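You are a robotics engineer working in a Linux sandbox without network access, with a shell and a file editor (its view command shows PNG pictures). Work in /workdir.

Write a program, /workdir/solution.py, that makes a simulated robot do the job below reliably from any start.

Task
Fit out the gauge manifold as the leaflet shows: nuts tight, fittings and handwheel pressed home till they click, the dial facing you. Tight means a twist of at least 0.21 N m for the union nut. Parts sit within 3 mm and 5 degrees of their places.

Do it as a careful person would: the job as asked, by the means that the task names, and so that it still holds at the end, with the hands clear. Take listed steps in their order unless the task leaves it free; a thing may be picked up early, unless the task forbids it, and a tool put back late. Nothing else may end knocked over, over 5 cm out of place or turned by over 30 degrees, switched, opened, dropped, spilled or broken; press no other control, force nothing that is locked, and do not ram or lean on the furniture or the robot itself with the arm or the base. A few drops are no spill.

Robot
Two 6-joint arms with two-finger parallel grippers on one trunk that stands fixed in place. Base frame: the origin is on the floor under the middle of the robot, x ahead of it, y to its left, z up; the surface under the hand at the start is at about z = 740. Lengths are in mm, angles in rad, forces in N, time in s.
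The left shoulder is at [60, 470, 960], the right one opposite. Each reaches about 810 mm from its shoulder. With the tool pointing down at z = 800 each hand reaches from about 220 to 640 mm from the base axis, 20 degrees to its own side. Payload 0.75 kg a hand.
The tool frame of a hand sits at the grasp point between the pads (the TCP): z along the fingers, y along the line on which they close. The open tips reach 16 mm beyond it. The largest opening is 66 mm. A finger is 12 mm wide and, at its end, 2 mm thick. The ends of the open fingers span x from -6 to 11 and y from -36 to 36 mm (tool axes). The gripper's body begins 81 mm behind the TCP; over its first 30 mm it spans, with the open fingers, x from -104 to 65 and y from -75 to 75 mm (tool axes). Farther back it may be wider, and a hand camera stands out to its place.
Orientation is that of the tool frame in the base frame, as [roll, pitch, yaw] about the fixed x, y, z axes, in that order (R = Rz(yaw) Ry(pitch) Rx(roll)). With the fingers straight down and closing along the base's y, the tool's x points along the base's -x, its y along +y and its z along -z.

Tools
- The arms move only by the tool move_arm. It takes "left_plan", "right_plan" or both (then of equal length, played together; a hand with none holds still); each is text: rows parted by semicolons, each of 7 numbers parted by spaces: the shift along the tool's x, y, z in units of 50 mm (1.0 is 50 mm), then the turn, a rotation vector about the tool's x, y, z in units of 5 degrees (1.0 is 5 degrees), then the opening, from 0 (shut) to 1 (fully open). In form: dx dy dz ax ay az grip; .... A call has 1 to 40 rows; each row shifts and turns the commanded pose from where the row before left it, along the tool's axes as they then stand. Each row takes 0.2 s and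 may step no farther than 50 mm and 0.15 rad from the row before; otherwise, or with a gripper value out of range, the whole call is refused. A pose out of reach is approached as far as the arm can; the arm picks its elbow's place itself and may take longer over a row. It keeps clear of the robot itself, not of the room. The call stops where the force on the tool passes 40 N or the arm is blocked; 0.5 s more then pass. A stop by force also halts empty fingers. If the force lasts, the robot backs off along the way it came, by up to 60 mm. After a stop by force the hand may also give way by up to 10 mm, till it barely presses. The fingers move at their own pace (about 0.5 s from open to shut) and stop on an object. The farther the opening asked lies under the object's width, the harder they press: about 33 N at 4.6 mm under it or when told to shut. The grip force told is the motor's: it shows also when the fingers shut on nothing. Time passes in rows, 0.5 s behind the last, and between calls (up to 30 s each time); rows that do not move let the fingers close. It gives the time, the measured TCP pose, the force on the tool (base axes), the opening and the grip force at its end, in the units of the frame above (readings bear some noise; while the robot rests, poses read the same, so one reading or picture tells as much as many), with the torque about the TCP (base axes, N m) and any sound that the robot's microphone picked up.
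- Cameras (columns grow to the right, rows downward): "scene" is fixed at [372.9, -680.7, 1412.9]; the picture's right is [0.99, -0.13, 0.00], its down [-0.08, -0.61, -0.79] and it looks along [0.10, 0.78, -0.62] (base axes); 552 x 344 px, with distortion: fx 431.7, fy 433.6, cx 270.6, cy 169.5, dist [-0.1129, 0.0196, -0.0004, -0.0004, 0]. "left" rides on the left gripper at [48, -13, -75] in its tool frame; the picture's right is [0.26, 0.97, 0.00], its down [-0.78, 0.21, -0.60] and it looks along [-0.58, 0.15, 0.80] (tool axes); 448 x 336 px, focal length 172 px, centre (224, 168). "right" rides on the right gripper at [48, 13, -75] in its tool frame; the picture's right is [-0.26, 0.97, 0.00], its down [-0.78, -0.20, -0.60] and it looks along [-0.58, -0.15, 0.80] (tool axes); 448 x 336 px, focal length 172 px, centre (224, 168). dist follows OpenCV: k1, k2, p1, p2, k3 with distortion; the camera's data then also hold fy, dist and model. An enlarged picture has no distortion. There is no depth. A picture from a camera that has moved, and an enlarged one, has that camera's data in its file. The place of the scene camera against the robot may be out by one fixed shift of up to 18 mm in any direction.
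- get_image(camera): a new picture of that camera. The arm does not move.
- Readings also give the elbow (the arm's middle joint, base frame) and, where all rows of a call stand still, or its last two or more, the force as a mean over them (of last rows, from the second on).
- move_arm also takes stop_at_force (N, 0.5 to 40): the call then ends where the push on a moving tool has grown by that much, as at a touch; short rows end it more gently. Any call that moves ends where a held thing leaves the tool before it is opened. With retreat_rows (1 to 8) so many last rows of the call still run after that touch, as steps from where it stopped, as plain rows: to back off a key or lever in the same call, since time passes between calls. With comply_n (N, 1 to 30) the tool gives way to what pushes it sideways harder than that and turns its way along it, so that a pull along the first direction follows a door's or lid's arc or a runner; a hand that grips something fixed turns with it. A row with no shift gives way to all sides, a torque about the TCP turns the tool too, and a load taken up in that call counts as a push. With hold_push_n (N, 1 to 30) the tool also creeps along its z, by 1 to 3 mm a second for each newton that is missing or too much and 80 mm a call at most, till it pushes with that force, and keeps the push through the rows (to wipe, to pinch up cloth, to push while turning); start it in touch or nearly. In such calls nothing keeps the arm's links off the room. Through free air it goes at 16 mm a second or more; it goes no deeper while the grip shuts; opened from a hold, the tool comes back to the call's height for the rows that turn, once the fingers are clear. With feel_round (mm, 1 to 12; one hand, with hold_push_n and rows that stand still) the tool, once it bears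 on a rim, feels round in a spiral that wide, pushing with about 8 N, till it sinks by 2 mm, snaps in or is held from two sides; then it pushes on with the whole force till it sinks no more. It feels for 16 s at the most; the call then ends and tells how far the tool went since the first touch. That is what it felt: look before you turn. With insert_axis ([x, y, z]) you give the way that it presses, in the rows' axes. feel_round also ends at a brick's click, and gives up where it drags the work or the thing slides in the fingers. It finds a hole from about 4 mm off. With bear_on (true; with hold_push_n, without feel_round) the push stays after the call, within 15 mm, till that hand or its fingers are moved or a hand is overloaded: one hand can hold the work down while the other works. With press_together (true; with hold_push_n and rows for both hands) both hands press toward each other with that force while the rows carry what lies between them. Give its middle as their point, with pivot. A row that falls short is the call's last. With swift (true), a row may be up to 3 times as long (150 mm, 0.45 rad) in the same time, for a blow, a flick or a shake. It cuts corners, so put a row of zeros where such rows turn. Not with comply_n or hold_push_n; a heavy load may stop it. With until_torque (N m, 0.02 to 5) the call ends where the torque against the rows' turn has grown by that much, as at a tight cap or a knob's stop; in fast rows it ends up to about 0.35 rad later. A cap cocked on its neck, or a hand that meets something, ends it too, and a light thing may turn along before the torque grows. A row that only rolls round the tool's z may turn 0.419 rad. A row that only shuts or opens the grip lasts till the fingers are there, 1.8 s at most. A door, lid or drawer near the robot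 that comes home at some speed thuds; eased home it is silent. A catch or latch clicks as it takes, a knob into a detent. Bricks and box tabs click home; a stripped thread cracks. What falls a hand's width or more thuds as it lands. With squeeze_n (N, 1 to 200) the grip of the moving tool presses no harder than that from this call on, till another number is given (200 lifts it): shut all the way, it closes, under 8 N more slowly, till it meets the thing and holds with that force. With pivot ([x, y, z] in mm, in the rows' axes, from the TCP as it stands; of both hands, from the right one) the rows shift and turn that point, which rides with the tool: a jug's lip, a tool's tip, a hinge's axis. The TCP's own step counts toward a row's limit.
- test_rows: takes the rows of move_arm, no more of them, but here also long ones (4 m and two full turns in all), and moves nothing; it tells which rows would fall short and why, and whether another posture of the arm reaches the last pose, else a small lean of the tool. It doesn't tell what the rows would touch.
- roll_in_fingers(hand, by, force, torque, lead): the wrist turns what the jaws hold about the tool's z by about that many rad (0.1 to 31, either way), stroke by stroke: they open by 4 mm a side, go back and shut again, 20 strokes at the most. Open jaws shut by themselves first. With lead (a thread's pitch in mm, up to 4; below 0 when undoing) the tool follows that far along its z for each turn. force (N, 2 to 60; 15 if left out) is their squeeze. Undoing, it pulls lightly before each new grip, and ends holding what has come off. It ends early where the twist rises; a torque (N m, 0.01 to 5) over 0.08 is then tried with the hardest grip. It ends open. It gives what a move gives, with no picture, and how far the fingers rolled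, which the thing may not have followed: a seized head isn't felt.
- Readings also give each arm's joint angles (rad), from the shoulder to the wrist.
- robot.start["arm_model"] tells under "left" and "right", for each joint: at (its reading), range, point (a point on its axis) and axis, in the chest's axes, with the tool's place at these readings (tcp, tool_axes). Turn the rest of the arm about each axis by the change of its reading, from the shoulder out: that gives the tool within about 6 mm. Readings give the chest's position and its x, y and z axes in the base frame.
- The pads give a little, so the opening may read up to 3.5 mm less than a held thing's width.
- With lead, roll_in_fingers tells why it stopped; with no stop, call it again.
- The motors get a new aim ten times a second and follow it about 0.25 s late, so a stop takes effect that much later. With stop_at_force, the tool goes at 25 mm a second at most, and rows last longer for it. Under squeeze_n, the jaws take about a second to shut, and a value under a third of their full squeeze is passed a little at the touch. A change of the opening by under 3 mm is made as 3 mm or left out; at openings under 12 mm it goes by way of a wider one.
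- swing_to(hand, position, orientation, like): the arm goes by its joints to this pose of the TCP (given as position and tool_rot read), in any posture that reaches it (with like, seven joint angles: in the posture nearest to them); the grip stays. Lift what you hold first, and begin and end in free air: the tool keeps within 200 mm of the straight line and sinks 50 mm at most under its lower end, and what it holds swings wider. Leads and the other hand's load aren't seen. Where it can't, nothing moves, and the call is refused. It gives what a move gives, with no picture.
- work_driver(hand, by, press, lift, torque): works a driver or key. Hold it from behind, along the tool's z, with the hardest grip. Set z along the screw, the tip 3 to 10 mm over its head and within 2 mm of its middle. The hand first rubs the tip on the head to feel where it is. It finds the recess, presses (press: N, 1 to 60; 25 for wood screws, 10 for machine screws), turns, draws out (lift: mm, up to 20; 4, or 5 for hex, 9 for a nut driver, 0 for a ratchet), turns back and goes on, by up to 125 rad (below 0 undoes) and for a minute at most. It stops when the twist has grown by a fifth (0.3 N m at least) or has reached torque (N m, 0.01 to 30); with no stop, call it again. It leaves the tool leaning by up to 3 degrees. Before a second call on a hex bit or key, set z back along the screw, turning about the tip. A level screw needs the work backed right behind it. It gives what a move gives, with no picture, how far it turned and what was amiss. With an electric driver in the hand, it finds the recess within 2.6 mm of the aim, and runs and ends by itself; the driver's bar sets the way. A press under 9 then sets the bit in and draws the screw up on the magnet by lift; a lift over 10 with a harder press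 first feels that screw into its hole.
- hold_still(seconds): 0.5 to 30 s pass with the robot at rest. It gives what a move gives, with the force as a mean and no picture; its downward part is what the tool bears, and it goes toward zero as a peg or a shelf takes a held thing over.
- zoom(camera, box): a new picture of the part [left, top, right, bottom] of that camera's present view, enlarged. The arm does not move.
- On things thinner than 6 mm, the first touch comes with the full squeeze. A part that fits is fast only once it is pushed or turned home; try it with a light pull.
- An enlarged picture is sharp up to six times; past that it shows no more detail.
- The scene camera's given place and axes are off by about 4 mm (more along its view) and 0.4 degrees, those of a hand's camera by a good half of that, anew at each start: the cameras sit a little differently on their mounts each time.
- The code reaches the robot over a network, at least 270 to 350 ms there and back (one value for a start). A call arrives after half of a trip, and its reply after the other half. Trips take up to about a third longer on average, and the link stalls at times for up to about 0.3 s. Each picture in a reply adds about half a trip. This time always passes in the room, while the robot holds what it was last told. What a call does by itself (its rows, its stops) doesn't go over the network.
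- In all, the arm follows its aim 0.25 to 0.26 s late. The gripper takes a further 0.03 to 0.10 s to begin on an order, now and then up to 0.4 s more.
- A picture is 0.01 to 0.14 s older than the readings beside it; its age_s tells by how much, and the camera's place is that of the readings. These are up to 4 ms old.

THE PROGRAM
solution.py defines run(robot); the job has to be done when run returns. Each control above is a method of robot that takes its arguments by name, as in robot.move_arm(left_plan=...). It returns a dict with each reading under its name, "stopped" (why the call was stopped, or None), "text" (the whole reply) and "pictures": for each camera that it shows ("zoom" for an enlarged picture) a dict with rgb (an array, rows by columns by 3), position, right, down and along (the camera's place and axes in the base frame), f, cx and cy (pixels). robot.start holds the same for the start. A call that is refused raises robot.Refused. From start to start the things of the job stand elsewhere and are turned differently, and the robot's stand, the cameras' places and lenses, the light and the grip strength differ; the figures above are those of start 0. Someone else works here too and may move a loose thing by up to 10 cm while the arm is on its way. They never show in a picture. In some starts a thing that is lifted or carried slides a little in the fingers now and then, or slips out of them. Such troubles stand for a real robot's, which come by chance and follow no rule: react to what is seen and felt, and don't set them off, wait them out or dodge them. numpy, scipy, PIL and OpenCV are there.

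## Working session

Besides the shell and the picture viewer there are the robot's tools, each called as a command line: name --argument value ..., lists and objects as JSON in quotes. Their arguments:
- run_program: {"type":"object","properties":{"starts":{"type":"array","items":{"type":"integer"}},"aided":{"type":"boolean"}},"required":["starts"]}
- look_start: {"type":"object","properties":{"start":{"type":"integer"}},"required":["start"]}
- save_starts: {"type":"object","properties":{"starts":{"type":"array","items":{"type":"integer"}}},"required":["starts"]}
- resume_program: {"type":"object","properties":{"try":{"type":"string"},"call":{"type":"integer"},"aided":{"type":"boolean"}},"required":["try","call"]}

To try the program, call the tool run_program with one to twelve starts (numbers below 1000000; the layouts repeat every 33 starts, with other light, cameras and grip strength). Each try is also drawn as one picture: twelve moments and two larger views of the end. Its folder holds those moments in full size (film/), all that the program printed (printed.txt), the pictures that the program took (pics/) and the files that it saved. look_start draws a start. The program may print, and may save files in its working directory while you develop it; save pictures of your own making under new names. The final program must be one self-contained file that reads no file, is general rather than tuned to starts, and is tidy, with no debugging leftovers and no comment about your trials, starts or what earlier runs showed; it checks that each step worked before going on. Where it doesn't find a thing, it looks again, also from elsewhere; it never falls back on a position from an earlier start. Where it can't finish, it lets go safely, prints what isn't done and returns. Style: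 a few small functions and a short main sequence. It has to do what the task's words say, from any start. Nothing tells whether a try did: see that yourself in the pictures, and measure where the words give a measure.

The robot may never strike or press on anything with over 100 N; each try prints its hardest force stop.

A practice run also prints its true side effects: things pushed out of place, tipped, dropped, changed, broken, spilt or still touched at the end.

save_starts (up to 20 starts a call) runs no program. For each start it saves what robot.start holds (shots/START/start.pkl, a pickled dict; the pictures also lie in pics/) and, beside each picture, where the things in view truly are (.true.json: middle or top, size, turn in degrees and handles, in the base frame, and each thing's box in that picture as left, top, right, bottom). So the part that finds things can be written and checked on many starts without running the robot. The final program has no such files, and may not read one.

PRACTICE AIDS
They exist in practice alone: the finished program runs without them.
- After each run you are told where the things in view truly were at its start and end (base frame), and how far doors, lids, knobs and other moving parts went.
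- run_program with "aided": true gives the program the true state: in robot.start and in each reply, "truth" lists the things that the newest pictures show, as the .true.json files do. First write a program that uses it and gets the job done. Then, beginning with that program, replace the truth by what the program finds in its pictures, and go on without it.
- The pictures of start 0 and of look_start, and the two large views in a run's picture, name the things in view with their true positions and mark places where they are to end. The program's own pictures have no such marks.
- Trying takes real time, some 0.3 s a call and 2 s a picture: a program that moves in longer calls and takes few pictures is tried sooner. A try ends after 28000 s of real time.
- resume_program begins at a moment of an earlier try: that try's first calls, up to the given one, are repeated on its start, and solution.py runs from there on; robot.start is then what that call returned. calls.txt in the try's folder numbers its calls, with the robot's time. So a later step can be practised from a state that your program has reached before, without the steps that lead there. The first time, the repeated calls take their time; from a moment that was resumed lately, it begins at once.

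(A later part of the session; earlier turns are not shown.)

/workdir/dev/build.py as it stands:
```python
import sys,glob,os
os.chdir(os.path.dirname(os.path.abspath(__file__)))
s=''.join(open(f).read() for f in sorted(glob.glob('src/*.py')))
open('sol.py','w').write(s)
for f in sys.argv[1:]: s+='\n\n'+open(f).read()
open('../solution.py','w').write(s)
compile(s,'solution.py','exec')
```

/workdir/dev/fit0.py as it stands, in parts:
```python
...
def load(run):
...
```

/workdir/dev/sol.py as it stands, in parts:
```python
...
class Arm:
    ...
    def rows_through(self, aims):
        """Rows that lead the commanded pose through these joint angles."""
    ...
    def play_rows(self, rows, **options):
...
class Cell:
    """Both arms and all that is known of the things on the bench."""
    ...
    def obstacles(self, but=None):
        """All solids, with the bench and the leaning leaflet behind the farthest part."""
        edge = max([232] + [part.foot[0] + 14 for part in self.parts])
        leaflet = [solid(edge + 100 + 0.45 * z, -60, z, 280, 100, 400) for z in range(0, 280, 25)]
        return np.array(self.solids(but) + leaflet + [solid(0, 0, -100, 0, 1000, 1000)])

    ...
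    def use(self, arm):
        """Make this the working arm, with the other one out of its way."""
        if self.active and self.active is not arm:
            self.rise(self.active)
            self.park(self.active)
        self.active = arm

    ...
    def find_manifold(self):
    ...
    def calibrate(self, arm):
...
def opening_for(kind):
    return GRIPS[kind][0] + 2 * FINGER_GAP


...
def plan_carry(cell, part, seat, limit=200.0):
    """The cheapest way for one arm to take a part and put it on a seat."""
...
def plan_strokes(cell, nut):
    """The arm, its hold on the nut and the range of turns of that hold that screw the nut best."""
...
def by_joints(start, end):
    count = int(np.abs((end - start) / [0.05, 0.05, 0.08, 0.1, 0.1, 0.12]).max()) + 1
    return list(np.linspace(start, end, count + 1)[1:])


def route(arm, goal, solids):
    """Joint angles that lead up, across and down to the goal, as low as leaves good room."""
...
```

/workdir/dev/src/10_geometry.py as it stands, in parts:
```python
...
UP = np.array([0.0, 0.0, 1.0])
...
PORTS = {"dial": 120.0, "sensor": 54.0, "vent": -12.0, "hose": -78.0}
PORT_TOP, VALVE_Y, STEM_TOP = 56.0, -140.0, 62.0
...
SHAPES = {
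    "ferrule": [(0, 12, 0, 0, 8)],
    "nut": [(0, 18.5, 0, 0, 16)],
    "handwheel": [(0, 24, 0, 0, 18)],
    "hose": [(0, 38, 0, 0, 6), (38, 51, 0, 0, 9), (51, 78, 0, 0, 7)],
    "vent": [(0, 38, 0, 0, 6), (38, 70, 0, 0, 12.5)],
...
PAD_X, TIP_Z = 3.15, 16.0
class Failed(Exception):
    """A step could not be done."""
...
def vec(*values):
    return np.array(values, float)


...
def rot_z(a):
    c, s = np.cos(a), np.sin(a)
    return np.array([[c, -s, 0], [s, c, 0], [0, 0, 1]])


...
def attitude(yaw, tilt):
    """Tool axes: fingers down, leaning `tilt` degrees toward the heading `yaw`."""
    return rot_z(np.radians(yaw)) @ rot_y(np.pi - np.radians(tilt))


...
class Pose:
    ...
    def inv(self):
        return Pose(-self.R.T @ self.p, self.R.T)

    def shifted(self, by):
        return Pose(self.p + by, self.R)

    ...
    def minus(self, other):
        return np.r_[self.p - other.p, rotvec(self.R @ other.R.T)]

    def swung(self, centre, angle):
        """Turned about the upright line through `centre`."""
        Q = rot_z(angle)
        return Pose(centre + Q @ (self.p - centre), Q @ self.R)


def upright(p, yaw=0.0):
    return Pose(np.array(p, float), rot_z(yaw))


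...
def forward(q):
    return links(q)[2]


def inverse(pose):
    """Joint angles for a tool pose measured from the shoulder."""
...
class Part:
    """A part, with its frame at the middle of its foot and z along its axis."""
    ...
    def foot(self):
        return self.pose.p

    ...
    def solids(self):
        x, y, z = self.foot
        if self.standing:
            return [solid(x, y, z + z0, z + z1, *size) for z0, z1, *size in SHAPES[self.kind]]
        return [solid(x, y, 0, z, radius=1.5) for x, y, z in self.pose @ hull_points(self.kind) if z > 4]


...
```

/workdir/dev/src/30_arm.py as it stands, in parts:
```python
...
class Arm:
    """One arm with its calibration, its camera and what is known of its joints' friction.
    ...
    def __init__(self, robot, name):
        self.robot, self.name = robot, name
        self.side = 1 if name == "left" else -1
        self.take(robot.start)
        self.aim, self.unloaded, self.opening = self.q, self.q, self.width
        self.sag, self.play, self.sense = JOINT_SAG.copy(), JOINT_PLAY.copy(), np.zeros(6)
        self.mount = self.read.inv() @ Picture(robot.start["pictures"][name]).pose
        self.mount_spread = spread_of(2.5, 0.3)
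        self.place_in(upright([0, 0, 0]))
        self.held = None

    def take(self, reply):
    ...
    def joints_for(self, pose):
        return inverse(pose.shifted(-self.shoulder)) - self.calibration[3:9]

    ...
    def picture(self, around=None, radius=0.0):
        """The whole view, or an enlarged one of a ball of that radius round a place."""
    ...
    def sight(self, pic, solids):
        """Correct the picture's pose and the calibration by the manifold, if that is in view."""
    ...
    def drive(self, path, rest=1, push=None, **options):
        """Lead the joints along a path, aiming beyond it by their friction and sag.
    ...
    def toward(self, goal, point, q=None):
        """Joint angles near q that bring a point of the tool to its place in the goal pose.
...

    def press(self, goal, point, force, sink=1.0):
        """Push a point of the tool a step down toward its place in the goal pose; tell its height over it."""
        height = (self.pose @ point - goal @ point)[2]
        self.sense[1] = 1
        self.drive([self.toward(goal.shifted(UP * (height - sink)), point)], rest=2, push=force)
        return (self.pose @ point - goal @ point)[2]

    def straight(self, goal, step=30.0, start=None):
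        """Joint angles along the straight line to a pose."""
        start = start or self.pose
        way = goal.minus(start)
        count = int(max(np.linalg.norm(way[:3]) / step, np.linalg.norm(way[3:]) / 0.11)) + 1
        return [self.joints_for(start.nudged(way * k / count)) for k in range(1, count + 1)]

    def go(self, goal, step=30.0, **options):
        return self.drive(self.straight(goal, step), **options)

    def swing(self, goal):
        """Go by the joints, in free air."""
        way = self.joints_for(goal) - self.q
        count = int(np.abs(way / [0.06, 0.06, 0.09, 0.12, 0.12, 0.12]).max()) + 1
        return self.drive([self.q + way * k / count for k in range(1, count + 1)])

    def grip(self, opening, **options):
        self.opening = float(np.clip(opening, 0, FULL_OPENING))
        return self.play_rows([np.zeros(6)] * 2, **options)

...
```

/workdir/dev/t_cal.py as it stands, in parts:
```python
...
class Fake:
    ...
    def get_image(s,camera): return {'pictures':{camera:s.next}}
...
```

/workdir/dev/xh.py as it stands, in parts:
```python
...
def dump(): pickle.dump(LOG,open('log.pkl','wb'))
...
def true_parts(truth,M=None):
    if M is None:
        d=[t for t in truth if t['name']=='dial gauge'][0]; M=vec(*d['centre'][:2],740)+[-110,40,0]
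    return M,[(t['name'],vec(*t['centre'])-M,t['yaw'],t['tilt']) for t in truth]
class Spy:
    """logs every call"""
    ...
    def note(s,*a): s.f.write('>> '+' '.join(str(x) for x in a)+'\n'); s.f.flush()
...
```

```bash
cd /workdir/dev
python3 - <<'E'
s=open('src/30_arm.py').read()
s=s.replace("        self.held = None\n","        self.held = self.grasp = None\n")
a=s.index('    def press('); b=s.index('    def straight(')
s=s[:a]+'''    def press(self, goal, point, force, sink=1.0):
        """Push a point of the tool a step down (or pull it up) the line over its place in the goal pose.

        Tells its height over that place.
        """
        height = (self.pose @ point - goal @ point)[2]
        self.sense[1] = np.sign(sink)
        self.drive([self.toward(goal.shifted(UP * (height - sink)), point)], rest=2, push=force)
        return (self.pose @ point - goal @ point)[2]

    def lower(self, goal, point, tolerance=0.4):
        """Come down to a pose in stages, keeping a point of the tool over its place."""
        while (height := (self.pose @ point - goal @ point)[2]) > 6 and not self.reply["stopped"]:
            self.go(goal.shifted(UP * max(3, height - 14)), step=5)
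        return self.settle(goal, point, tolerance)

    def ease(self):
        """Stop pushing."""
        self.drive([self.q], push=0)

    @property
    def twist(self):
        """The torque with which the wrist turns a thing clockwise about the vertical."""
        return vec(*self.reply[self.name + "_ft_torque"]) @ self.read.R[:, 2] / self.read.R[2, 2]

'''+s[b:]
open('src/30_arm.py','w').write(s)
E
cat > src/50_moves.py <<'E'


# ---------------------------------------------------------------- handling

PAD = vec(PAD_X, 0, 11)
THREAD_PITCH, TIGHT = 1.5, 0.33

# Heights of a part's foot where it meets its seat, and where it is home.
SEATS = {"ferrule": (56.0, 51.0), "nut": (57.0, 47.7), "handwheel": (62.0, 49.5), **dict.fromkeys(PORTS, (66.2, 38.0))}


def travel(cell, arm, goal):
    cell.use(arm)
    arm.drive(route(arm, goal, cell.obstacles(arm.held))[1])


def pick(cell, arm, part, pose):
    hold = part.pose.inv() @ pose
    arm.opening = opening_for(part.kind)
    travel(cell, arm, pose.shifted(UP * (part.foot[2] + SHAPES[part.kind][-1][1] + 8 - (pose @ PAD)[2]).clip(15, 30)))
    arm.sight(arm.picture(), cell.solids())
    arm.lower(part.pose @ hold, PAD)
    arm.grip(0)
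    arm.held, arm.grasp = part, arm.pose.inv() @ part.pose
    arm.grasp.p[1] -= (arm.grasp @ (UP * (hold @ PAD)[2]))[1]
    if part.kind in PORTS:
        draw_out(arm)
    arm.go(arm.pose.shifted(UP * 15), step=8)


def draw_out(arm):
    start, pull = arm.pose, 0.0
    height = 0.0
    for _ in range(30):
        before, height = height, arm.press(start, arm.grasp.p, -pull, -3.0)
        pull = max(pull - 1, 0) if height - before > 1.5 else pull + 1.5
        if height > 23:
            return
    raise Failed("stuck in the rack")


def bring(cell, arm, place, foot):
    """Hold the part just over a place; tell the tool's pose with the part's foot there."""
    goal = Pose(foot - place.R @ arm.grasp.p, place.R)
    travel(cell, arm, goal.shifted(UP * 15))
    arm.sight(arm.picture(), cell.solids(arm.held))
    arm.lower(goal.shifted(UP * 3), arm.grasp.p, 0.3)
    return goal


def push_in(arm, goal, depth, most):
    """Press the held part down, harder as it sticks, till it is that deep or clicks; tell the depth."""
    force, height = 0.0, (arm.pose @ arm.grasp.p - goal @ arm.grasp.p)[2]
    for _ in range(80):
        before, height = height, arm.press(goal, arm.grasp.p, force, 1.0 if height > -3 else 2.0)
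        if -height > depth or "snap" in arm.reply["text"] or force >= most:
            break
        if before - height < 0.5:
            force = min(most, force + max(1.0, force / 4))
    return -height


def release(arm):
    part = arm.held
    arm.ease()
    arm.grip(opening_for(part.kind))
    arm.held = None
    arm.go(arm.pose.shifted(UP * 15), step=8)


def screw(cell, nut):
    arm, hold, first, last = plan_strokes(cell, nut)
    turned = 0.0
    arm.opening = opening_for("nut")
    travel(cell, arm, (upright(nut.foot, first) @ hold).shifted(UP * 20))
    arm.sight(arm.picture(), cell.solids())
    while turned < 1500:
        arm.lower(upright(nut.foot, first) @ hold, PAD, 0.6)
        arm.grip(0)
        start, angle, tight = arm.pose, 0.0, False
        while angle < np.degrees(first - last) - 3 and not tight:
            angle = min(angle + (3 if arm.twist > 0.19 else 14), np.degrees(first - last))
            pose = start.swung(nut.foot, -np.radians(angle)).shifted(-UP * THREAD_PITCH * angle / 360)
            arm.drive([arm.joints_for(pose)], push=3)
            tight = arm.twist > TIGHT
        turned += angle
        nut.foot[2] = max(SEATS["nut"][1], nut.foot[2] - THREAD_PITCH * angle / 360)
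        arm.ease()
        arm.grip(opening_for("nut"))
        if tight:
            return
        spins = np.linspace(first - np.radians(angle), first, 2 + int(angle / 7))[1:]
        arm.drive([arm.joints_for(upright(nut.foot, spin) @ hold) for spin in spins])
    raise Failed("a nut did not come tight")


def fit(cell, part, y):
    meet, home = SEATS[part.kind]
    carry = plan_carry(cell, part, upright([0, y, home]))
    arm = carry.arm
    pick(cell, arm, part, carry.pick)
    goal = bring(cell, arm, carry.place, vec(0, y, meet))
    depth = push_in(arm, goal, {"nut": 5.0, "ferrule": 4.5}.get(part.kind, 99), 6 if part.kind == "nut" else 30)
    release(arm)
    part.pose, part.fitted = upright([0, y, meet - depth]), True
    if part.kind == "nut":
        screw(cell, part)
E
cat > xs.py <<'E'
# dev harness: tracing, checkpoints
import os,functools,time
def extra(a): return ' '.join(l for l in a.reply['text'].split('\n') if not l.startswith(('left','right','chest','t:')))
def trace(name):
    f=globals()[name]
    @functools.wraps(f)
    def g(*a,**k):
        t0=time.time(); SPY.note('BEGIN',name,[x.kind+str(x.foot) if isinstance(x,Part) else x.name if isinstance(x,Arm) else x for x in a if not isinstance(x,(Cell,Pose))])
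        r=f(*a,**k); SPY.note('END',name,'%.1fs'%(time.time()-t0),r if isinstance(r,(float,bool,int)) else (r.arm and r.arm.name,round(r.cost,1),r.arm and round(np.degrees(np.arccos(-r.pick.R[2,2])))) if isinstance(r,Carry) else '')
        return r
    globals()[name]=g
_press=Arm.press
def press(a,g,pt,f,sink=1.0):
    h=_press(a,g,pt,f,sink); a.robot.note('press %.1f'%f,a.pose@pt-g@pt,'F',a.reply.get(a.name+'_mean force',[0,0,0])[2],'tilt',np.degrees(a.pose.minus(g)[3:]),'w',a.width,extra(a)); return h
Arm.press=press
_settle=Arm.settle
def settle(a,*x):
    n=a.robot.n; m=_settle(a,*x); a.robot.note('settle',a.robot.n-n,m); return m
Arm.settle=settle
def truth(c,a,near):
    c.robot.get_image(camera=a.name)
    c.robot.note('truth',[(x['name'].split()[-1],np.round(vec(*x['centre'])-c.M,1).tolist(),x['yaw'],x['tilt']) for x in c.robot.truth if np.hypot(*(vec(*x['centre'])-c.M-near)[:2])<14])
def checkpoint(c,tag):
    r=c.robot; c.robot=None
    for a in c.arms: a.robot=None; a.reply={k:v for k,v in a.reply.items() if k not in('pictures','truth')}
    def flat(x):
        if isinstance(x,Pose): return ('Pose',x.p,x.R)
        if isinstance(x,Part): return ('Part',x.kind,flat(x.pose),x.fitted)
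        if isinstance(x,list): return [flat(y) for y in x]
        if isinstance(x,tuple): return ('T',[flat(y) for y in x])
        return x
    pickle.dump(dict(n=r.n,M=c.M,parts=flat(c.parts),active=c.active and c.active.name,arms=[{k:flat(v) for k,v in vars(a).items()} for a in c.arms],views={k:{x:y for x,y in v.items()} for k,v in r.start['pictures'].items()}),open(f'ck_{tag}.pkl','wb'))
    c.robot=r
    for a in c.arms: a.robot=r
    r.note('CHECKPOINT',tag,r.n)
def restore(robot,path):
    global SPY
    d=pickle.load(open(path,'rb')); SPY=robot=Spy(robot); robot.start=dict(robot.start,pictures=d['views']); robot.n=d['n']
    def un(x):
        if isinstance(x,list): return [un(y) for y in x]
        if isinstance(x,tuple): return Pose(*x[1:]) if x[0]=='Pose' else Part(x[1],un(x[2]),x[3]) if x[0]=='Part' else tuple(un(x[1]))
        return x
    c=Cell.__new__(Cell); c.robot=robot; c.M=d['M']; c.parts=un(d['parts']); c.arms=[]
    for v in d['arms']:
        a=Arm.__new__(Arm); vars(a).update({k:un(x) for k,x in v.items()}); a.robot=robot; c.arms.append(a)
    c.active=next((a for a in c.arms if a.name==d['active']),None); return c
def setup(robot):
    global SPY
    SPY=robot=Spy(robot); c=Cell(robot); M,T=true_parts(robot.start['truth'])
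    for n,p,_,_ in T:
        k=n.split()[-1]
        if k in('ferrule','nut','handwheel'): c.parts.append(Part(k,upright([p[0],p[1],0])))
    c.M=M; c.find_manifold()
    for a in c.arms: c.calibrate(a)
    return c
for n in('travel','pick','draw_out','bring','push_in','release','screw','plan_carry','plan_strokes','fit'): trace(n)
_tw=Arm.twist.fget
def tw(a):
    v=_tw(a); a.robot.note('twist %.2f'%v,'p',a.pose.p,'F',a.reply[a.name+'_wrist_force']); return v
Arm.twist=property(tw)
E
cat > e7.py <<'E'
def run(robot):
    c=setup(robot); checkpoint(c,'cal')
    try:
        for kind in('ferrule','nut'):
            for name,y in PORTS.items():
                free=[p for p in c.parts if p.kind==kind and not p.fitted]
                p=min(free,key=lambda p:plan_carry(c,p,upright([0,y,50]),60).cost)
                fit(c,p,y); truth(c,c.active,vec(0,y,0)); checkpoint(c,kind+name)
        for name in('hose','vent','dial','sensor'):
            p=[p for p in c.parts if p.kind==name][0]; fit(c,p,PORTS[name]); truth(c,c.active,vec(0,PORTS[name],0)); checkpoint(c,name)
        fit(c,[p for p in c.parts if p.kind=='handwheel'][0],VALVE_Y)
    except Exception as e:
        import traceback; print(traceback.format_exc()[-600:])
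    dump()
E
python3 build.py xh.py xs.py e7.py
```

```text
(no output)
```

run_program --starts '[5]' --aided true

```text
start 5: the program ran to its end; ended at 206 s after 127 calls; force stops 0; side effects: none; picture: runs/020_start5/film.png
truly, at the start (base frame, mm): sealing ferrule middle [380.0, 16.0, 746.0], turned 67.0 degrees; sealing ferrule middle [526.0, 28.0, 746.0], turned 166.0 degrees; sealing ferrule middle [489.0, 127.0, 746.0], turned 107.0 degrees; sealing ferrule middle [276.0, 120.0, 746.0], turned -121.0 degrees; union nut middle [275.0, -151.0, 749.0], turned 96.0 degrees; dial gauge middle [570.0, -40.0, 792.0], turned -90.0 degrees; union nut middle [359.0, -276.0, 749.0], turned -39.0 degrees; vacuum sensor middle [570.0, 100.0, 792.0], turned -90.0 degrees; union nut middle [450.0, -264.0, 749.0], turned -32.0 degrees; vent fitting middle [570.0, -110.0, 779.0], turned -90.0 degrees; union nut middle [318.0, -4.0, 749.0], turned -147.0 degrees; hose nozzle middle [570.0, 30.0, 783.0], turned -90.0 degrees; valve handwheel middle [423.0, 212.0, 752.0], turned 163.0 degrees
truly, at the end (base frame, mm): sealing ferrule middle [460.0, 120.0, 798.0], turned 76.0 degrees; sealing ferrule middle [530.0, -57.0, 746.0], turned 168.0 degrees; sealing ferrule middle [461.0, 54.0, 798.0], turned -101.0 degrees; union nut middle [275.0, -151.0, 749.0], turned 96.0 degrees; dial gauge middle [570.0, -40.0, 792.0], turned -90.0 degrees; union nut middle [359.0, -276.0, 749.0], turned -39.0 degrees; vacuum sensor middle [570.0, 100.0, 792.0], turned -90.0 degrees; union nut middle [450.0, -264.0, 749.0], turned -32.0 degrees; vent fitting middle [570.0, -110.0, 779.0], turned -90.0 degrees; hose nozzle middle [570.0, 30.0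, 783.0], turned -90.0 degrees; leaflet middle [841.0, -17.0, 873.0], turned -78.0 degrees; wear plate middle [560.0, -635.0, 752.0], turned -90.0 degrees
name,'%.1fs'%(time.time()-t0),r if isinstance(r,(float,bool,int)) else (r.arm and r.arm.name,round(r.cost,1),r.arm and round(np.degrees(np.arccos(-r.pick.R[2,2])))) if isinstance(r,Carry) else '')
  File "solution.py", line 990, in pick
    hold = part.pose.inv() @ pose
           ~~~~~~~~~~~~~~~~^~~~~~
  File "solution.py", line 88, in __matmul__
    return self.p + np.asarray(other, float) @ self.R.T
                    ~~~~~~~~~~~~~~~~~~~~~~~~~^~~~~~~~~~
ValueError: matmul: Input operand 0 does not have enough dimensions (has 0, gufunc core with signature (n?,k),(k,m?)->(n?,m?) requires 1)
```

```bash
cd /workdir; grep '^>>' runs/020_start5/spy.txt | grep -v '>> goal' | cut -c1-170 | head -90
```

```text
>> CHECKPOINT cal 27
>> BEGIN plan_carry ['ferrule[-80.  16.   0.]', 60]
>> END plan_carry 0.3s ('left', np.float64(18.2), 0)
>> BEGIN plan_carry ['ferrule[66. 28.  0.]', 60]
>> END plan_carry 0.2s ('left', np.float64(32.4), 16)
>> BEGIN plan_carry ['ferrule[ 29. 127.   0.]', 60]
>> END plan_carry 0.7s ('left', np.float64(34.7), 0)
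>> BEGIN plan_carry ['ferrule[-184.  120.    0.]', 60]
>> END plan_carry 0.2s ('left', np.float64(18.2), 0)
>> BEGIN fit ['ferrule[-80.  16.   0.]', 120.0]
>> BEGIN plan_carry ['ferrule[-80.  16.   0.]']
>> END plan_carry 0.1s ('left', np.float64(8.3), 0)
>> BEGIN pick ['left', 'ferrule[-80.  16.   0.]']
>> BEGIN travel ['left']
>> END travel 7.3s 
>> settle 10 [-0.94  1.38  0.55]
>> END pick 17.3s 
>> BEGIN bring ['left', array([  0., 120.,  56.])]
>> BEGIN travel ['left']
>> END travel 2.8s 
>> settle 9 [-0.11  0.19  0.34]
>> END bring 13.3s 
>> BEGIN push_in ['left', 4.5, 30]
>> press 0.0 [ 0.17 -0.52  0.84] F 3.35 tilt [0.07 0.16 0.07] w 15.0 
>> press 0.0 [ 0.15  0.26 -1.34] F 3.36 tilt [0.02 0.11 0.08] w 15.0 
>> press 0.0 [ 0.24 -0.39 -2.36] F 2.03 tilt [0.04 0.12 0.03] w 15.0 
>> press 0.0 [ 0.83 -0.97 -2.89] F 5.88 tilt [-0.08 -0.01  0.03] w 15.0 
>> press 0.0 [ 1.31 -0.76 -3.05] F 7.56 tilt [-0.13 -0.05  0.08] w 15.0 
>> press 1.0 [ 1.32 -1.46 -3.54] F 8.75 tilt [-0.24 -0.19  0.02] w 15.0 
>> press 2.0 [ 1.52 -0.94 -3.66] F 8.43 tilt [-0.23 -0.17  0.07] w 15.0 
>> press 3.0 [ 1.53 -0.89 -4.56] F 11.2 tilt [-0.32 -0.29  0.07] w 15.0 
>> END push_in 8.9s 4.555255949391004
>> BEGIN release ['left']
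>> END release 2.7s 
>> END fit 42.3s 
>> truth [('ferrule', [0.0, 120.0, 58.0], 76.0, 1)]
>> CHECKPOINT ferruledial 68
>> BEGIN plan_carry ['ferrule[66. 28.  0.]', 60]
>> END plan_carry 0.2s ('left', np.float64(32.6), 16)
>> BEGIN plan_carry ['ferrule[ 29. 127.   0.]', 60]
>> END plan_carry 0.7s ('left', np.float64(34.8), 0)
>> BEGIN plan_carry ['ferrule[-184.  120.    0.]', 60]
>> END plan_carry 0.2s ('left', np.float64(18.3), 0)
>> BEGIN fit ['ferrule[-184.  120.    0.]', 54.0]
>> BEGIN plan_carry ['ferrule[-184.  120.    0.]']
>> END plan_carry 0.0s ('left', np.float64(8.4), 0)
>> BEGIN pick ['left', 'ferrule[-184.  120.    0.]']
>> BEGIN travel ['left']
>> END travel 2.6s 
>> settle 3 [-0.03 -0.22  0.25]
>> END pick 8.0s 
>> BEGIN bring ['left', array([ 0., 54., 56.])]
>> BEGIN travel ['left']
>> END travel 3.2s 
>> settle 3 [-0.14 -0.13  1.41]
>> END bring 7.5s 
>> BEGIN push_in ['left', 4.5, 30]
>> press 0.0 [-0.48  0.69 -1.25] F 3.19 tilt [0.39 0.44 0.08] w 15.1 
>> press 0.0 [ 0.47 -0.27 -3.  ] F 5.06 tilt [0.18 0.23 0.08] w 15.1 
>> press 0.0 [ 0.59 -0.42 -4.89] F 7.25 tilt [0.07 0.12 0.07] w 15.1 
>> END push_in 3.2s 4.893798868101378
>> BEGIN release ['left']
>> END release 2.4s 
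>> END fit 21.3s 
>> truth [('ferrule', [1.0, 54.0, 58.0], -101.0, 1)]
>> CHECKPOINT ferrulesensor 90
>> BEGIN plan_carry ['ferrule[66. 28.  0.]', 60]
>> END plan_carry 0.1s ('left', np.float64(32.5), 16)
>> BEGIN plan_carry ['ferrule[ 29. 127.   0.]', 60]
>> END plan_carry 0.6s ('left', np.float64(36.2), 12)
>> BEGIN fit ['ferrule[66. 28.  0.]', -12.0]
>> BEGIN plan_carry ['ferrule[66. 28.  0.]']
>> END plan_carry 0.1s ('left', np.float64(24.5), 16)
>> BEGIN pick ['left', 'ferrule[66. 28.  0.]']
>> BEGIN travel ['left']
>> END travel 2.1s 
>> settle 10 [-0.65 -0.54  0.31]
>> END pick 11.0s 
>> BEGIN bring ['left', array([  0., -12.,  56.])]
>> BEGIN travel ['left']
>> END travel 1.2s 
>> settle 10 [0.26 1.1  0.53]
>> END bring 8.8s 
>> BEGIN push_in ['left', 4.5, 30]
>> press 0.0 [ 0.16  1.06 -0.73] F 3.47 tilt [ 0.11  0.42 -0.12] w 0.0 
>> press 0.0 [ 0.73  0.44 -3.14] F 2.16 tilt [-0.02  0.33 -0.09] w 0.0 
>> press 0.0 [ -1.52   2.64 -10.06] F 2.72 tilt [ 0.28  0.57 -0.12] w 0.0 
>> END push_in 1.9s 10.064891237933438
>> BEGIN release ['left']
>> END release 4.3s 
```

```bash
cd /workdir; grep '^>>' runs/020_start5/spy.txt | awk '/BEGIN pick/{c++} c==1||c==3' | grep -E 'goal|settle|press' | sed 's/>> goal \[[^]]*\]//; s/  */ /g' | cut -c1-150 | awk 'NR<=26 || NR>=45' | head -70
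```

```text
 miss [-0.25 0.09 -0.57 0.19 0.42 -0.11] read-aim [-0.19 1.92 -0.48 0.25 0.47 -0.41] sense [-1 -1 -1 1 1 1] reach 582
 miss [-0.12 -1.27 0.47 0.5 -0.36 -0.14] read-aim [-0.08 0.63 -0.28 0.8 0.18 -0.51] sense [-1 -1 1 -1 -1 1] reach 304
 miss [-0.24 0.63 0.01 0.58 0.55 -0.35] read-aim [ 0.17 -0.49 0.1 0.04 0.37 -0.19] sense [-1 1 1 1 -1 1] reach 556
 miss [-0.09 0.46 -0.81 0.16 0.25 0.03] read-aim [-0.02 -0.29 -0.71 0.21 0.39 -0.01] sense [ 1 1 1 -1 -1 1] reach 556
 miss [ 0.02 0.34 -0.37 -0.1 0.34 -0.19] read-aim [ 0.03 -0.14 -0.84 0.05 0.63 0.28] sense [ 1 1 1 -1 -1 -1] reach 556
 miss [ 0.11 0.06 0.08 -0.11 -0.03 0.18] read-aim [ 0.15 -0.07 -0.14 -0.06 0.26 0.02] sense [ 1 1 -1 -1 1 1] reach 558
 miss [ 0.07 0.02 -0.11 0. 0.01 -0.01] read-aim [ 0.29 -0.05 -0.28 -0.05 0.28 0.02] sense [-1 1 -1 -1 1 1] reach 558
 miss [-0.05 0.1 -0.24 -0.01 0.19 0.02] read-aim [ 0.21 0.05 -0.99 -0.05 0.46 0.04] sense [-1 1 1 -1 1 1] reach 557
 miss [-0.04 -0.01 0.04 0. 0.13 -0.01] read-aim [-0.01 0.04 -0.88 -0.04 0.61 0.03] sense [ 1 1 1 -1 1 1] reach 557
 miss [-0.04 0.02 -0.29 0.08 0.18 0. ] read-aim [-0.04 0.06 -0.68 0.04 0.83 0.03] sense [ 1 1 -1 -1 -1 1] reach 558
 miss [-0.02 0. -0.04 0. -0.06 0.01] read-aim [-0.05 0.06 -1.13 0.04 0.72 0.03] sense [ 1 1 1 -1 -1 1] reach 557
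 miss [-0.02 0.02 0.56 0.02 -0.28 0.01] read-aim [-0.05 0.08 -0.57 0.06 0.22 0.03] sense [ 1 1 1 -1 1 1] reach 557
 miss [-0. -0.01 -0.62 0.02 0.5 0.02] read-aim [-0.04 0.07 -0.85 0.07 0.79 0.04] sense [ 1 1 -1 -1 1 1] reach 559
 miss [-0. 0.05 0.01 0. -0.52 -0.22] read-aim [-0.05 -0.19 -1.09 0.07 0.36 0.25] sense [ 1 1 1 -1 -1 -1] reach 557
>> settle 10 [-0.94 1.38 0.55]
 miss [ 0.03 0.29 0.04 -0.01 0.1 -0.01] read-aim [-0.02 2.29 -0.56 0.08 0.38 -0.03] sense [ 1 -1 -1 -1 1 -1] reach 559
 miss [-0.13 0.02 0.27 -0.07 -0.38 0.14] read-aim [-0.17 -0.01 -0.8 -0.06 0.19 -0.05] sense [ 1 1 1 -1 -1 1] reach 534
 miss [-0.01 -0.52 0.41 -0.06 -0.19 0.1 ] read-aim [-0.13 -0.54 -0.5 -0.22 0.15 0.5 ] sense [ 1 1 1 1 -1 -1] reach 533
 miss [ 0.06 -0.29 0.29 0. -0.05 -0.08] read-aim [-0.07 -0.62 0.17 -0.22 0.18 0.4 ] sense [ 1 1 -1 1 -1 -1] reach 534
 miss [ 0.07 -0.04 0.2 -0.01 0.06 -0.18] read-aim [ 0.18 -0.54 0.28 -0.22 0.25 0.23] sense [-1 1 -1 1 -1 -1] reach 535
 miss [0.07 0.04 0. 0.1 0.03 0.07] read-aim [ 0.23 -0.49 0.22 -0.11 0.26 0.04] sense [-1 1 -1 1 -1 1] reach 535
 miss [-0.1 0. 0.04 -0.01 -0.04 -0.01] read-aim [ 0.11 -0.48 0.26 -0.13 -0.02 0.03] sense [-1 1 -1 1 1 1] reach 535
 miss [-0.1 -0.01 0.01 -0. 0.04 -0.01] read-aim [-0.16 -0.49 0.26 -0.13 0.03 0.03] sense [ 1 1 -1 1 1 1] reach 535
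 miss [ 0.1 0.02 -0.05 0.01 -0.13 0.06] read-aim [-0.03 -0.46 0.2 -0.11 0.13 0.09] sense [ 1 1 -1 1 -1 1] reach 535
 miss [ 0.01 0.06 -0.05 0. 0.51 -0.05] read-aim [ 0.15 -0.39 -0.33 -0.12 0.43 0.03] sense [-1 1 1 1 1 1] reach 534
 miss [ 0.03 0.17 -0.26 -0.1 0.1 -0. ] read-aim [ 0.17 -0.33 -0.08 -0.21 0.62 0.03] sense [-1 1 -1 1 -1 1] reach 536
 miss [-0.06 -0.01 -0.01 -0. 0.11 -0.01] read-aim [ 0.12 -0.52 -0.44 -0.22 -0.04 0.04] sense [-1 1 1 1 1 1] reach 533
 miss [ 0. 0.23 0.48 -0. -0.41 -0.01] read-aim [ 0.12 2.05 0.52 -0.23 -0.15 0.02] sense [-1 -1 -1 1 1 1] reach 536
 miss [ 0.06 -0.44 -0.14 -0.16 0.16 0.02] read-aim [ 0.07 -0.29 -1.13 -0.3 0.81 0.29] sense [ 1 1 1 1 -1 -1] reach 588
 miss [-0.11 -0.27 0.48 0.06 -0.35 -0.13] read-aim [ 0.14 -0.39 -0.6 -0.17 0.39 0.14] sense [-1 1 1 1 -1 -1] reach 587
 miss [-0.03 0.76 -1.47 -0.03 0.98 0.15] read-aim [-0.06 0.48 -1.71 0.02 1.37 -0.16] sense [ 1 1 -1 -1 -1 1] reach 588
 miss [-0. -0.1 1.34 -0.1 -0.44 -0.49] read-aim [-0.05 0.08 -0.43 -0.08 0.09 -0.2 ] sense [ 1 1 1 -1 -1 -1] reach 588
 miss [ 0.05 -0.02 1.19 -0.05 -0.38 0.44] read-aim [-0. 0.06 0.86 -0.26 -0.4 -0.11] sense [ 1 1 -1 1 1 1] reach 590
 miss [-0. -0.02 0.16 0.02 0.03 0.16] read-aim [ 0.18 0.04 0.54 -0.24 -0.25 0.03] sense [-1 1 -1 1 1 1] reach 590
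 miss [-0.06 -0.06 -0.29 0.17 0.27 -0.04] read-aim [ 0.12 -0.02 0.19 -0.07 0.24 0.21] sense [-1 1 -1 1 -1 -1] reach 590
 miss [-0.01 -0.07 0.85 0. -0.31 -0.16] read-aim [ 0.13 0.04 0.63 -0. -0.15 0.07] sense [-1 1 1 -1 -1 -1] reach 590
 miss [-0.03 -0.09 -1.51 -0.05 1.16 -0.09] read-aim [ 0.11 -0.05 -0.64 -0.06 0.86 -0.03] sense [-1 1 -1 -1 1 -1] reach 591
 miss [ 0.01 -0.38 0.26 -0.12 -0.55 0.48] read-aim [-0.01 -0.32 -0.27 -0.17 0.2 0.1 ] sense [ 1 1 1 -1 -1 1] reach 591
 miss [-0.02 -0.05 0.12 0.02 -0.21 -0.18] read-aim [-0.03 -0.22 -0.23 -0.16 0.15 0.28] sense [ 1 1 1 -1 -1 -1] reach 590
 miss [ 0.08 -0. -0.01 -0.03 0.14 0.02] read-aim [ 0.05 -0.22 -0.25 -0.18 0.12 0.35] sense [ 1 1 1 -1 1 -1] reach 590
 miss [ 0.08 0.09 -0.12 -0. 0.04 -0.06] read-aim [ 0.3 -0.13 -0.36 -0.18 0.36 0.28] sense [-1 1 1 -1 -1 -1] reach 590
>> settle 10 [-0.65 -0.54 0.31]
 miss [-0.01 1. -0.66 -0.18 0.24 0.29] read-aim [ 0.2 3. -0.43 -0.19 0.34 0.09] sense [-1 -1 -1 -1 1 1] reach 591
 miss [-0.22 -0.28 0.19 0.29 -0.31 -0.22] read-aim [ 0.06 0.12 -0.55 0.16 0.18 -0.21] sense [-1 1 1 -1 -1 1] reach 571
 miss [-0.1 -0.55 -0.23 0.12 0.4 0.01] read-aim [-0.15 -0.32 -0.85 0.16 0.71 -0.12] sense [ 1 1 1 -1 -1 1] reach 570
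 miss [ 0.12 0.04 -0.09 -0.2 0.13 0.2 ] read-aim [ 0. -0.06 -0.87 -0.07 0.68 0.07] sense [ 1 1 1 -1 -1 1] reach 570
 miss [-0.01 -0.24 0.1 -0.01 -0.38 -0.02] read-aim [ 0.15 -0.32 -0.24 -0.07 0.25 0.04] sense [-1 1 -1 -1 -1 1] reach 571
 miss [-0.03 -0. 0.25 -0. -0.05 0.02] read-aim [ 0.14 -0.25 -0.52 -0.07 0.08 0.06] sense [-1 1 1 -1 1 1] reach 569
 miss [ 0.07 -0.01 0.12 -0.02 0.13 0. ] read-aim [ 0.02 -0.26 0.02 -0.08 0.22 0.06] sense [ 1 1 -1 -1 1 1] reach 571
 miss [ 0.07 0. -0.07 -0.01 0.1 0.01] read-aim [ 0.27 -0.25 -0.08 -0.07 0.53 0.06] sense [-1 1 -1 -1 -1 1] reach 571
 miss [ 0.06 -0.04 -0.02 -0.01 0.02 0.01] read-aim [ 0.32 -0.29 -0.1 -0.08 0.51 0.06] sense [-1 1 -1 -1 -1 1] reach 571
 miss [-0.05 0.14 -0.14 0. 0.04 0.03] read-aim [ 0.25 -0.14 -0.7 -0.07 0.54 0.08] sense [-1 1 1 -1 -1 1] reach 570
 miss [ 0.09 0.1 -0.37 -0.2 0.24 0.21] read-aim [ 0.16 -0.03 -0.53 -0.25 0.53 0.28] sense [ 1 1 -1 -1 1 1] reach 571
 miss [ 0.03 0.01 -0.2 -0.01 0.24 0.02] read-aim [ 0.36 -0.02 -1.12 -0.25 0.94 0.4 ] sense [-1 1 1 -1 -1 -1] reach 570
 miss [ 0.03 -0.02 -0.09 -0.01 0.03 0.02] read-aim [ 0.38 -0.2 -1.15 -0.25 0.9 0.42] sense [-1 1 1 -1 -1 -1] reach 570
 miss [-0.08 0.07 -0. -0.02 -0.23 -0.09] read-aim [ 0.3 -0.13 -1.12 -0.26 0.66 0.32] sense [-1 1 1 -1 -1 -1] reach 570
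>> settle 10 [0.26 1.1 0.53]
 miss [ 0.08 0.03 0.37 -0.02 -0.33 0.12] read-aim [ 0.2 -0.11 -0.75 -0.27 0.4 0.45] sense [ 1 1 1 1 -1 -1] reach 570
>> press 0.0 [ 0.16 1.06 -0.73] F 3.47 tilt [ 0.11 0.42 -0.12] w 0.0 
 miss [ 0.08 0.09 0.1 -0.02 -0.25 0.01] read-aim [ 0.4 -0.1 -0.52 -0.27 0.48 0.36] sense [-1 1 -1 1 -1 -1] reach 570
>> press 0.0 [ 0.73 0.44 -3.14] F 2.16 tilt [-0.02 0.33 -0.09] w 0.0 
 miss [ 0.05 -0.15 1.21 -0.01 -0.75 0.02] read-aim [ 0.37 -0.34 0.09 -0.27 -0.02 0.37] sense [-1 1 1 1 -1 -1] reach 569
>> press 0.0 [ -1.52 2.64 -10.06] F 2.72 tilt [ 0.28 0.57 -0.12] w 0.0 
 miss [-0.01 -0.01 0.1 -0. -0.12 -0. ] read-aim [ 0.36 -0.36 0.19 -0.27 -0.15 0.37] sense [-1 1 1 1 -1 -1] reach 569
 miss [-0.05 1.11 0.65 0.06 -1.5 -0.18] read-aim [ 0.26 3.12 0.03 -0.09 -1.01 -0.02] sense [-1 -1 -1 1 1 -1] reach 569
```

```bash
cd /workdir/dev; cat > e8.py <<'E'
def run(robot):
    robot=Spy(robot); a=Arm(robot,'left'); out={}
    q0=inverse(Pose(rot_z(-0.8)@vec(588,0,-60),attitude(-46,0)))
    a.play_rows(a.rows_through(by_joints(a.q,q0))+[np.zeros(6)]*3)
    radial=rot_z(-0.8)@vec(1,0,0); p0=forward(q0)
    for mode in('plain','wiggle','rest'):
        L=[]
        for d in list(np.arange(0,-5,-0.3))+list(np.arange(-5,0.1,0.3)):
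            q=inverse(p0.shifted(radial*d))
            aims=[q] if mode!='wiggle' else [q,q+[0,0,0,0,0,0.03],q]
            a.play_rows(a.rows_through(aims)+[np.zeros(6)]*(8 if mode=='rest' else 1)); L.append(np.r_[d,np.degrees(q),np.degrees(a.q)])
        out[mode]=np.array(L)
    pickle.dump(out,open('out.pkl','wb'))
E
python3 build.py xh.py e8.py
```

```text
(no output)
```

run_program --starts '[5]' --aided true

```text
start 5: the program ran to its end; ended at 192 s after 103 calls; force stops 0; side effects: none; picture: runs/021_start5/film.png
truly, at the start (base frame, mm): sealing ferrule middle [380.0, 16.0, 746.0], turned 67.0 degrees; sealing ferrule middle [526.0, 28.0, 746.0], turned 166.0 degrees; sealing ferrule middle [489.0, 127.0, 746.0], turned 107.0 degrees; sealing ferrule middle [276.0, 120.0, 746.0], turned -121.0 degrees; union nut middle [275.0, -151.0, 749.0], turned 96.0 degrees; dial gauge middle [570.0, -40.0, 792.0], turned -90.0 degrees; union nut middle [359.0, -276.0, 749.0], turned -39.0 degrees; vacuum sensor middle [570.0, 100.0, 792.0], turned -90.0 degrees; union nut middle [450.0, -264.0, 749.0], turned -32.0 degrees; vent fitting middle [570.0, -110.0, 779.0], turned -90.0 degrees; union nut middle [318.0, -4.0, 749.0], turned -147.0 degrees; hose nozzle middle [570.0, 30.0, 783.0], turned -90.0 degrees; valve handwheel middle [423.0, 212.0, 752.0], turned 163.0 degrees
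truly, at the end (base frame, mm): sealing ferrule middle [380.0, 16.0, 746.0], turned 67.0 degrees; sealing ferrule middle [526.0, 28.0, 746.0], turned 166.0 degrees; sealing ferrule middle [489.0, 127.0, 746.0], turned 107.0 degrees; sealing ferrule middle [276.0, 120.0, 746.0], turned -121.0 degrees; union nut middle [275.0, -151.0, 749.0], turned 96.0 degrees; dial gauge middle [570.0, -40.0, 792.0], turned -90.0 degrees; union nut middle [359.0, -276.0, 749.0], turned -39.0 degrees; vacuum sensor middle [570.0, 100.0, 792.0], turned -90.0 degrees; union nut middle [450.0, -264.0, 749.0], turned -32.0 degrees; vent fitting middle [570.0, -110.0, 779.0], turned -90.0 degrees; union nut middle [318.0, -4.0, 749.0], turned -147.0 degrees; hose nozzle middle [570.0, 30.0, 783.0], turned -90.0 degrees; valve handwheel middle [423.0, 212.0, 752.0], turned 163.0 degrees; leaflet middle [841.0, -17.0, 873.0], turned -78.0 degrees
```

```bash
cd /workdir; python3 - <<'E'
import pickle,numpy as np
np.set_printoptions(precision=2,suppress=True,linewidth=250)
o=pickle.load(open('runs/021_start5/out.pkl','rb'))
r=o['plain'][0]
for k in range(len(o['plain'])):
    print('%5.1f aim'%o['plain'][k,0],(o['plain'][k]-r)[[2,3,5]],*[(o[m][k]-r)[[8,9,11]] for m in o])
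E
```

```text
  0.0 aim [0. 0. 0.] [0. 0. 0.] [ 0.31  0.49 -0.7 ] [ 0.72 -1.63  0.5 ]
 -0.3 aim [-0.38  0.75 -0.37] [ 0.   -0.69  0.11] [-0.17  0.11 -0.18] [ 0.74 -1.61  0.5 ]
 -0.6 aim [-0.73  1.45 -0.72] [ 0.21 -0.41 -0.11] [-0.09  0.26 -0.31] [ 0.72 -1.51  0.49]
 -0.9 aim [-1.06  2.1  -1.04] [ 0.2  -0.31 -0.13] [ 0.19 -0.83  0.27] [ 0.74 -1.49  0.51]
 -1.2 aim [-1.37  2.71 -1.34] [ 0.2  -0.31 -0.13] [ 0.33  3.6  -2.19] [ 0.79 -1.51  0.5 ]
 -1.5 aim [-1.66  3.28 -1.62] [ 0.76  2.2  -1.4 ] [-0.8   1.84 -0.91] [ 0.72  2.5  -1.39]
 -1.8 aim [-1.94  3.83 -1.89] [-0.18  4.56 -2.61] [-0.29  4.01 -2.3 ] [ 0.58  2.6  -1.4 ]
 -2.1 aim [-2.2   4.35 -2.15] [-0.31  4.78 -2.72] [-0.16  4.02 -2.17] [-0.57  5.1  -2.7 ]
 -2.4 aim [-2.46  4.86 -2.4 ] [-0.39  4.81 -2.71] [-0.5   5.08 -2.81] [-0.68  5.22 -2.81]
 -2.7 aim [-2.7   5.34 -2.64] [-1.21  6.52 -3.63] [-1.5   5.71 -2.83] [-0.8   5.33 -2.81]
 -3.0 aim [-2.94  5.81 -2.87] [-1.26  6.52 -3.62] [-1.59  5.51 -2.81] [-0.87  5.32 -2.82]
 -3.3 aim [-3.17  6.26 -3.09] [-1.41  6.68 -3.62] [-1.48  6.19 -3.21] [-1.21  6.18 -3.22]
 -3.6 aim [-3.39  6.7  -3.3 ] [-1.51  6.8  -3.63] [-1.6   5.5  -2.92] [-1.82  7.7  -4.03]
 -3.9 aim [-3.61  7.12 -3.51] [-1.63  6.98 -3.61] [-1.51  6.91 -3.74] [-2.08  7.49 -3.9 ]
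 -4.2 aim [-3.82  7.53 -3.71] [-1.62  6.98 -3.62] [-2.61  6.79 -3.23] [-2.08  7.32 -3.79]
 -4.5 aim [-4.03  7.94 -3.91] [-1.66  6.99 -3.61] [-2.27  8.32 -4.46] [-2.4   8.53 -4.31]
 -4.8 aim [-4.23  8.33 -4.1 ] [-1.69  7.1  -3.71] [-2.72  9.37 -4.89] [-2.47  8.59 -4.41]
 -5.0 aim [-4.36  8.59 -4.22] [-1.69  7.32 -3.9 ] [-3.54  8.11 -4.13] [-2.58  8.59 -4.41]
 -4.7 aim [-4.16  8.2  -4.04] [-1.77  7.39 -3.9 ] [-3.51  8.81 -4.83] [-2.79  8.03 -4.13]
 -4.4 aim [-3.96  7.8  -3.84] [-1.78  7.39 -3.89] [-3.52  8.92 -4.88] [-2.81  7.91 -4.13]
 -4.1 aim [-3.75  7.4  -3.64] [-2.03  7.31 -3.81] [-3.5   9.28 -5.1 ] [-2.84  7.81 -4.11]
 -3.8 aim [-3.54  6.98 -3.44] [-2.19  6.3  -3.32] [-3.82  7.21 -3.71] [-2.91  7.77 -4.02]
 -3.5 aim [-3.32  6.55 -3.23] [-2.19  6.17 -3.22] [-3.79  7.73 -3.9 ] [-3.01  7.3  -3.81]
 -3.2 aim [-3.09  6.11 -3.01] [-2.1   5.99 -3.12] [-3.42  7.7  -4.15] [-3.25  6.11 -3.22]
 -2.9 aim [-2.86  5.65 -2.79] [-2.48  5.19 -2.72] [-3.56  6.41 -3.51] [-2.99  5.21 -2.81]
 -2.6 aim [-2.62  5.18 -2.56] [-2.47  5.09 -2.71] [-2.09  7.48 -4.14] [-2.89  5.08 -2.71]
 -2.3 aim [-2.37  4.69 -2.32] [-1.93  3.08 -1.71] [-0.47  0.62 -0.01] [-1.69  2.62 -1.49]
 -2.0 aim [-2.11  4.18 -2.07] [-1.91  3.03 -1.71] [ 0.09  3.59 -2.2 ] [-1.67  2.51 -1.39]
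 -1.7 aim [-1.84  3.65 -1.81] [-1.9   2.91 -1.62] [-0.3   1.08 -0.69] [ 0.1  -0.58  0.11]
 -1.4 aim [-1.56  3.09 -1.53] [-1.81  2.79 -1.61] [-0.09  0.89 -0.54] [ 0.42  1.09 -0.7 ]
 -1.1 aim [-1.27  2.51 -1.24] [-1.81  2.79 -1.61] [ 0.09  0.9  -0.53] [ 0.39  1.18 -0.71]
 -0.8 aim [-0.95  1.89 -0.93] [-1.81  2.79 -1.62] [-0.45  0.23 -0.17] [ 0.38  1.41 -0.93]
 -0.5 aim [-0.62  1.22 -0.61] [-1.49  2.24 -1.31] [ 0.59  1.   -0.71] [ 0.33  1.47 -0.94]
 -0.2 aim [-0.26  0.51 -0.25] [-1.41  2.11 -1.3 ] [ 0.72 -1.62  0.5 ] [ 0.32  1.48 -0.98]
```

```bash
cd /workdir/dev; cat > e8.py <<'E'
def run(robot):
    robot=Spy(robot); a=Arm(robot,'left'); out={}
    q0=inverse(Pose(rot_z(-0.8)@vec(575,0,-150),attitude(-46,0)))
    a.play_rows(a.rows_through(by_joints(a.q,q0))+[np.zeros(6)]*3)
    radial=rot_z(-0.8)@vec(1,0,0); p0=forward(q0)
    for mode in('plain','wiggle','same','back'):
        L=[]
        for d in (list(np.arange(0,-6,-0.4))+list(np.arange(-6,0.1,0.4))):
            if mode=='same': d=0
            q=inverse(p0.shifted(radial*d))
            aims=[q] if mode=='plain' else [q+[0,-0.008,0,0,0,0],q] if mode=='back' else [q,q+[0,0,0,0,0,0.03],q]
            a.play_rows(a.rows_through(aims)+[np.zeros(6)]*1); L.append(np.r_[d,np.degrees(q),np.degrees(a.q),a.reply['t']])
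        out[mode]=np.array(L)
    pickle.dump(out,open('out.pkl','wb'))
E
python3 build.py xh.py e8.py
```

```text
(no output)
```

run_program --starts '[5]' --aided true

```text
start 5: the program ran to its end; ended at 189 s after 125 calls; force stops 0; side effects: none; picture: runs/022_start5/film.png
truly, at the start (base frame, mm): sealing ferrule middle [380.0, 16.0, 746.0], turned 67.0 degrees; sealing ferrule middle [526.0, 28.0, 746.0], turned 166.0 degrees; sealing ferrule middle [489.0, 127.0, 746.0], turned 107.0 degrees; sealing ferrule middle [276.0, 120.0, 746.0], turned -121.0 degrees; union nut middle [275.0, -151.0, 749.0], turned 96.0 degrees; dial gauge middle [570.0, -40.0, 792.0], turned -90.0 degrees; union nut middle [359.0, -276.0, 749.0], turned -39.0 degrees; vacuum sensor middle [570.0, 100.0, 792.0], turned -90.0 degrees; union nut middle [450.0, -264.0, 749.0], turned -32.0 degrees; vent fitting middle [570.0, -110.0, 779.0], turned -90.0 degrees; union nut middle [318.0, -4.0, 749.0], turned -147.0 degrees; hose nozzle middle [570.0, 30.0, 783.0], turned -90.0 degrees; valve handwheel middle [423.0, 212.0, 752.0], turned 163.0 degrees
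truly, at the end (base frame, mm): sealing ferrule middle [380.0, 16.0, 746.0], turned 67.0 degrees; sealing ferrule middle [526.0, 28.0, 746.0], turned 166.0 degrees; sealing ferrule middle [489.0, 127.0, 746.0], turned 107.0 degrees; sealing ferrule middle [276.0, 120.0, 746.0], turned -121.0 degrees; union nut middle [275.0, -151.0, 749.0], turned 96.0 degrees; dial gauge middle [570.0, -40.0, 792.0], turned -90.0 degrees; union nut middle [359.0, -276.0, 749.0], turned -39.0 degrees; vacuum sensor middle [570.0, 100.0, 792.0], turned -90.0 degrees; union nut middle [450.0, -264.0, 749.0], turned -32.0 degrees; vent fitting middle [570.0, -110.0, 779.0], turned -90.0 degrees; union nut middle [318.0, -4.0, 749.0], turned -147.0 degrees; hose nozzle middle [570.0, 30.0, 783.0], turned -90.0 degrees; valve handwheel middle [423.0, 212.0, 752.0], turned 163.0 degrees; leaflet middle [841.0, -17.0, 873.0], turned -78.0 degrees
```

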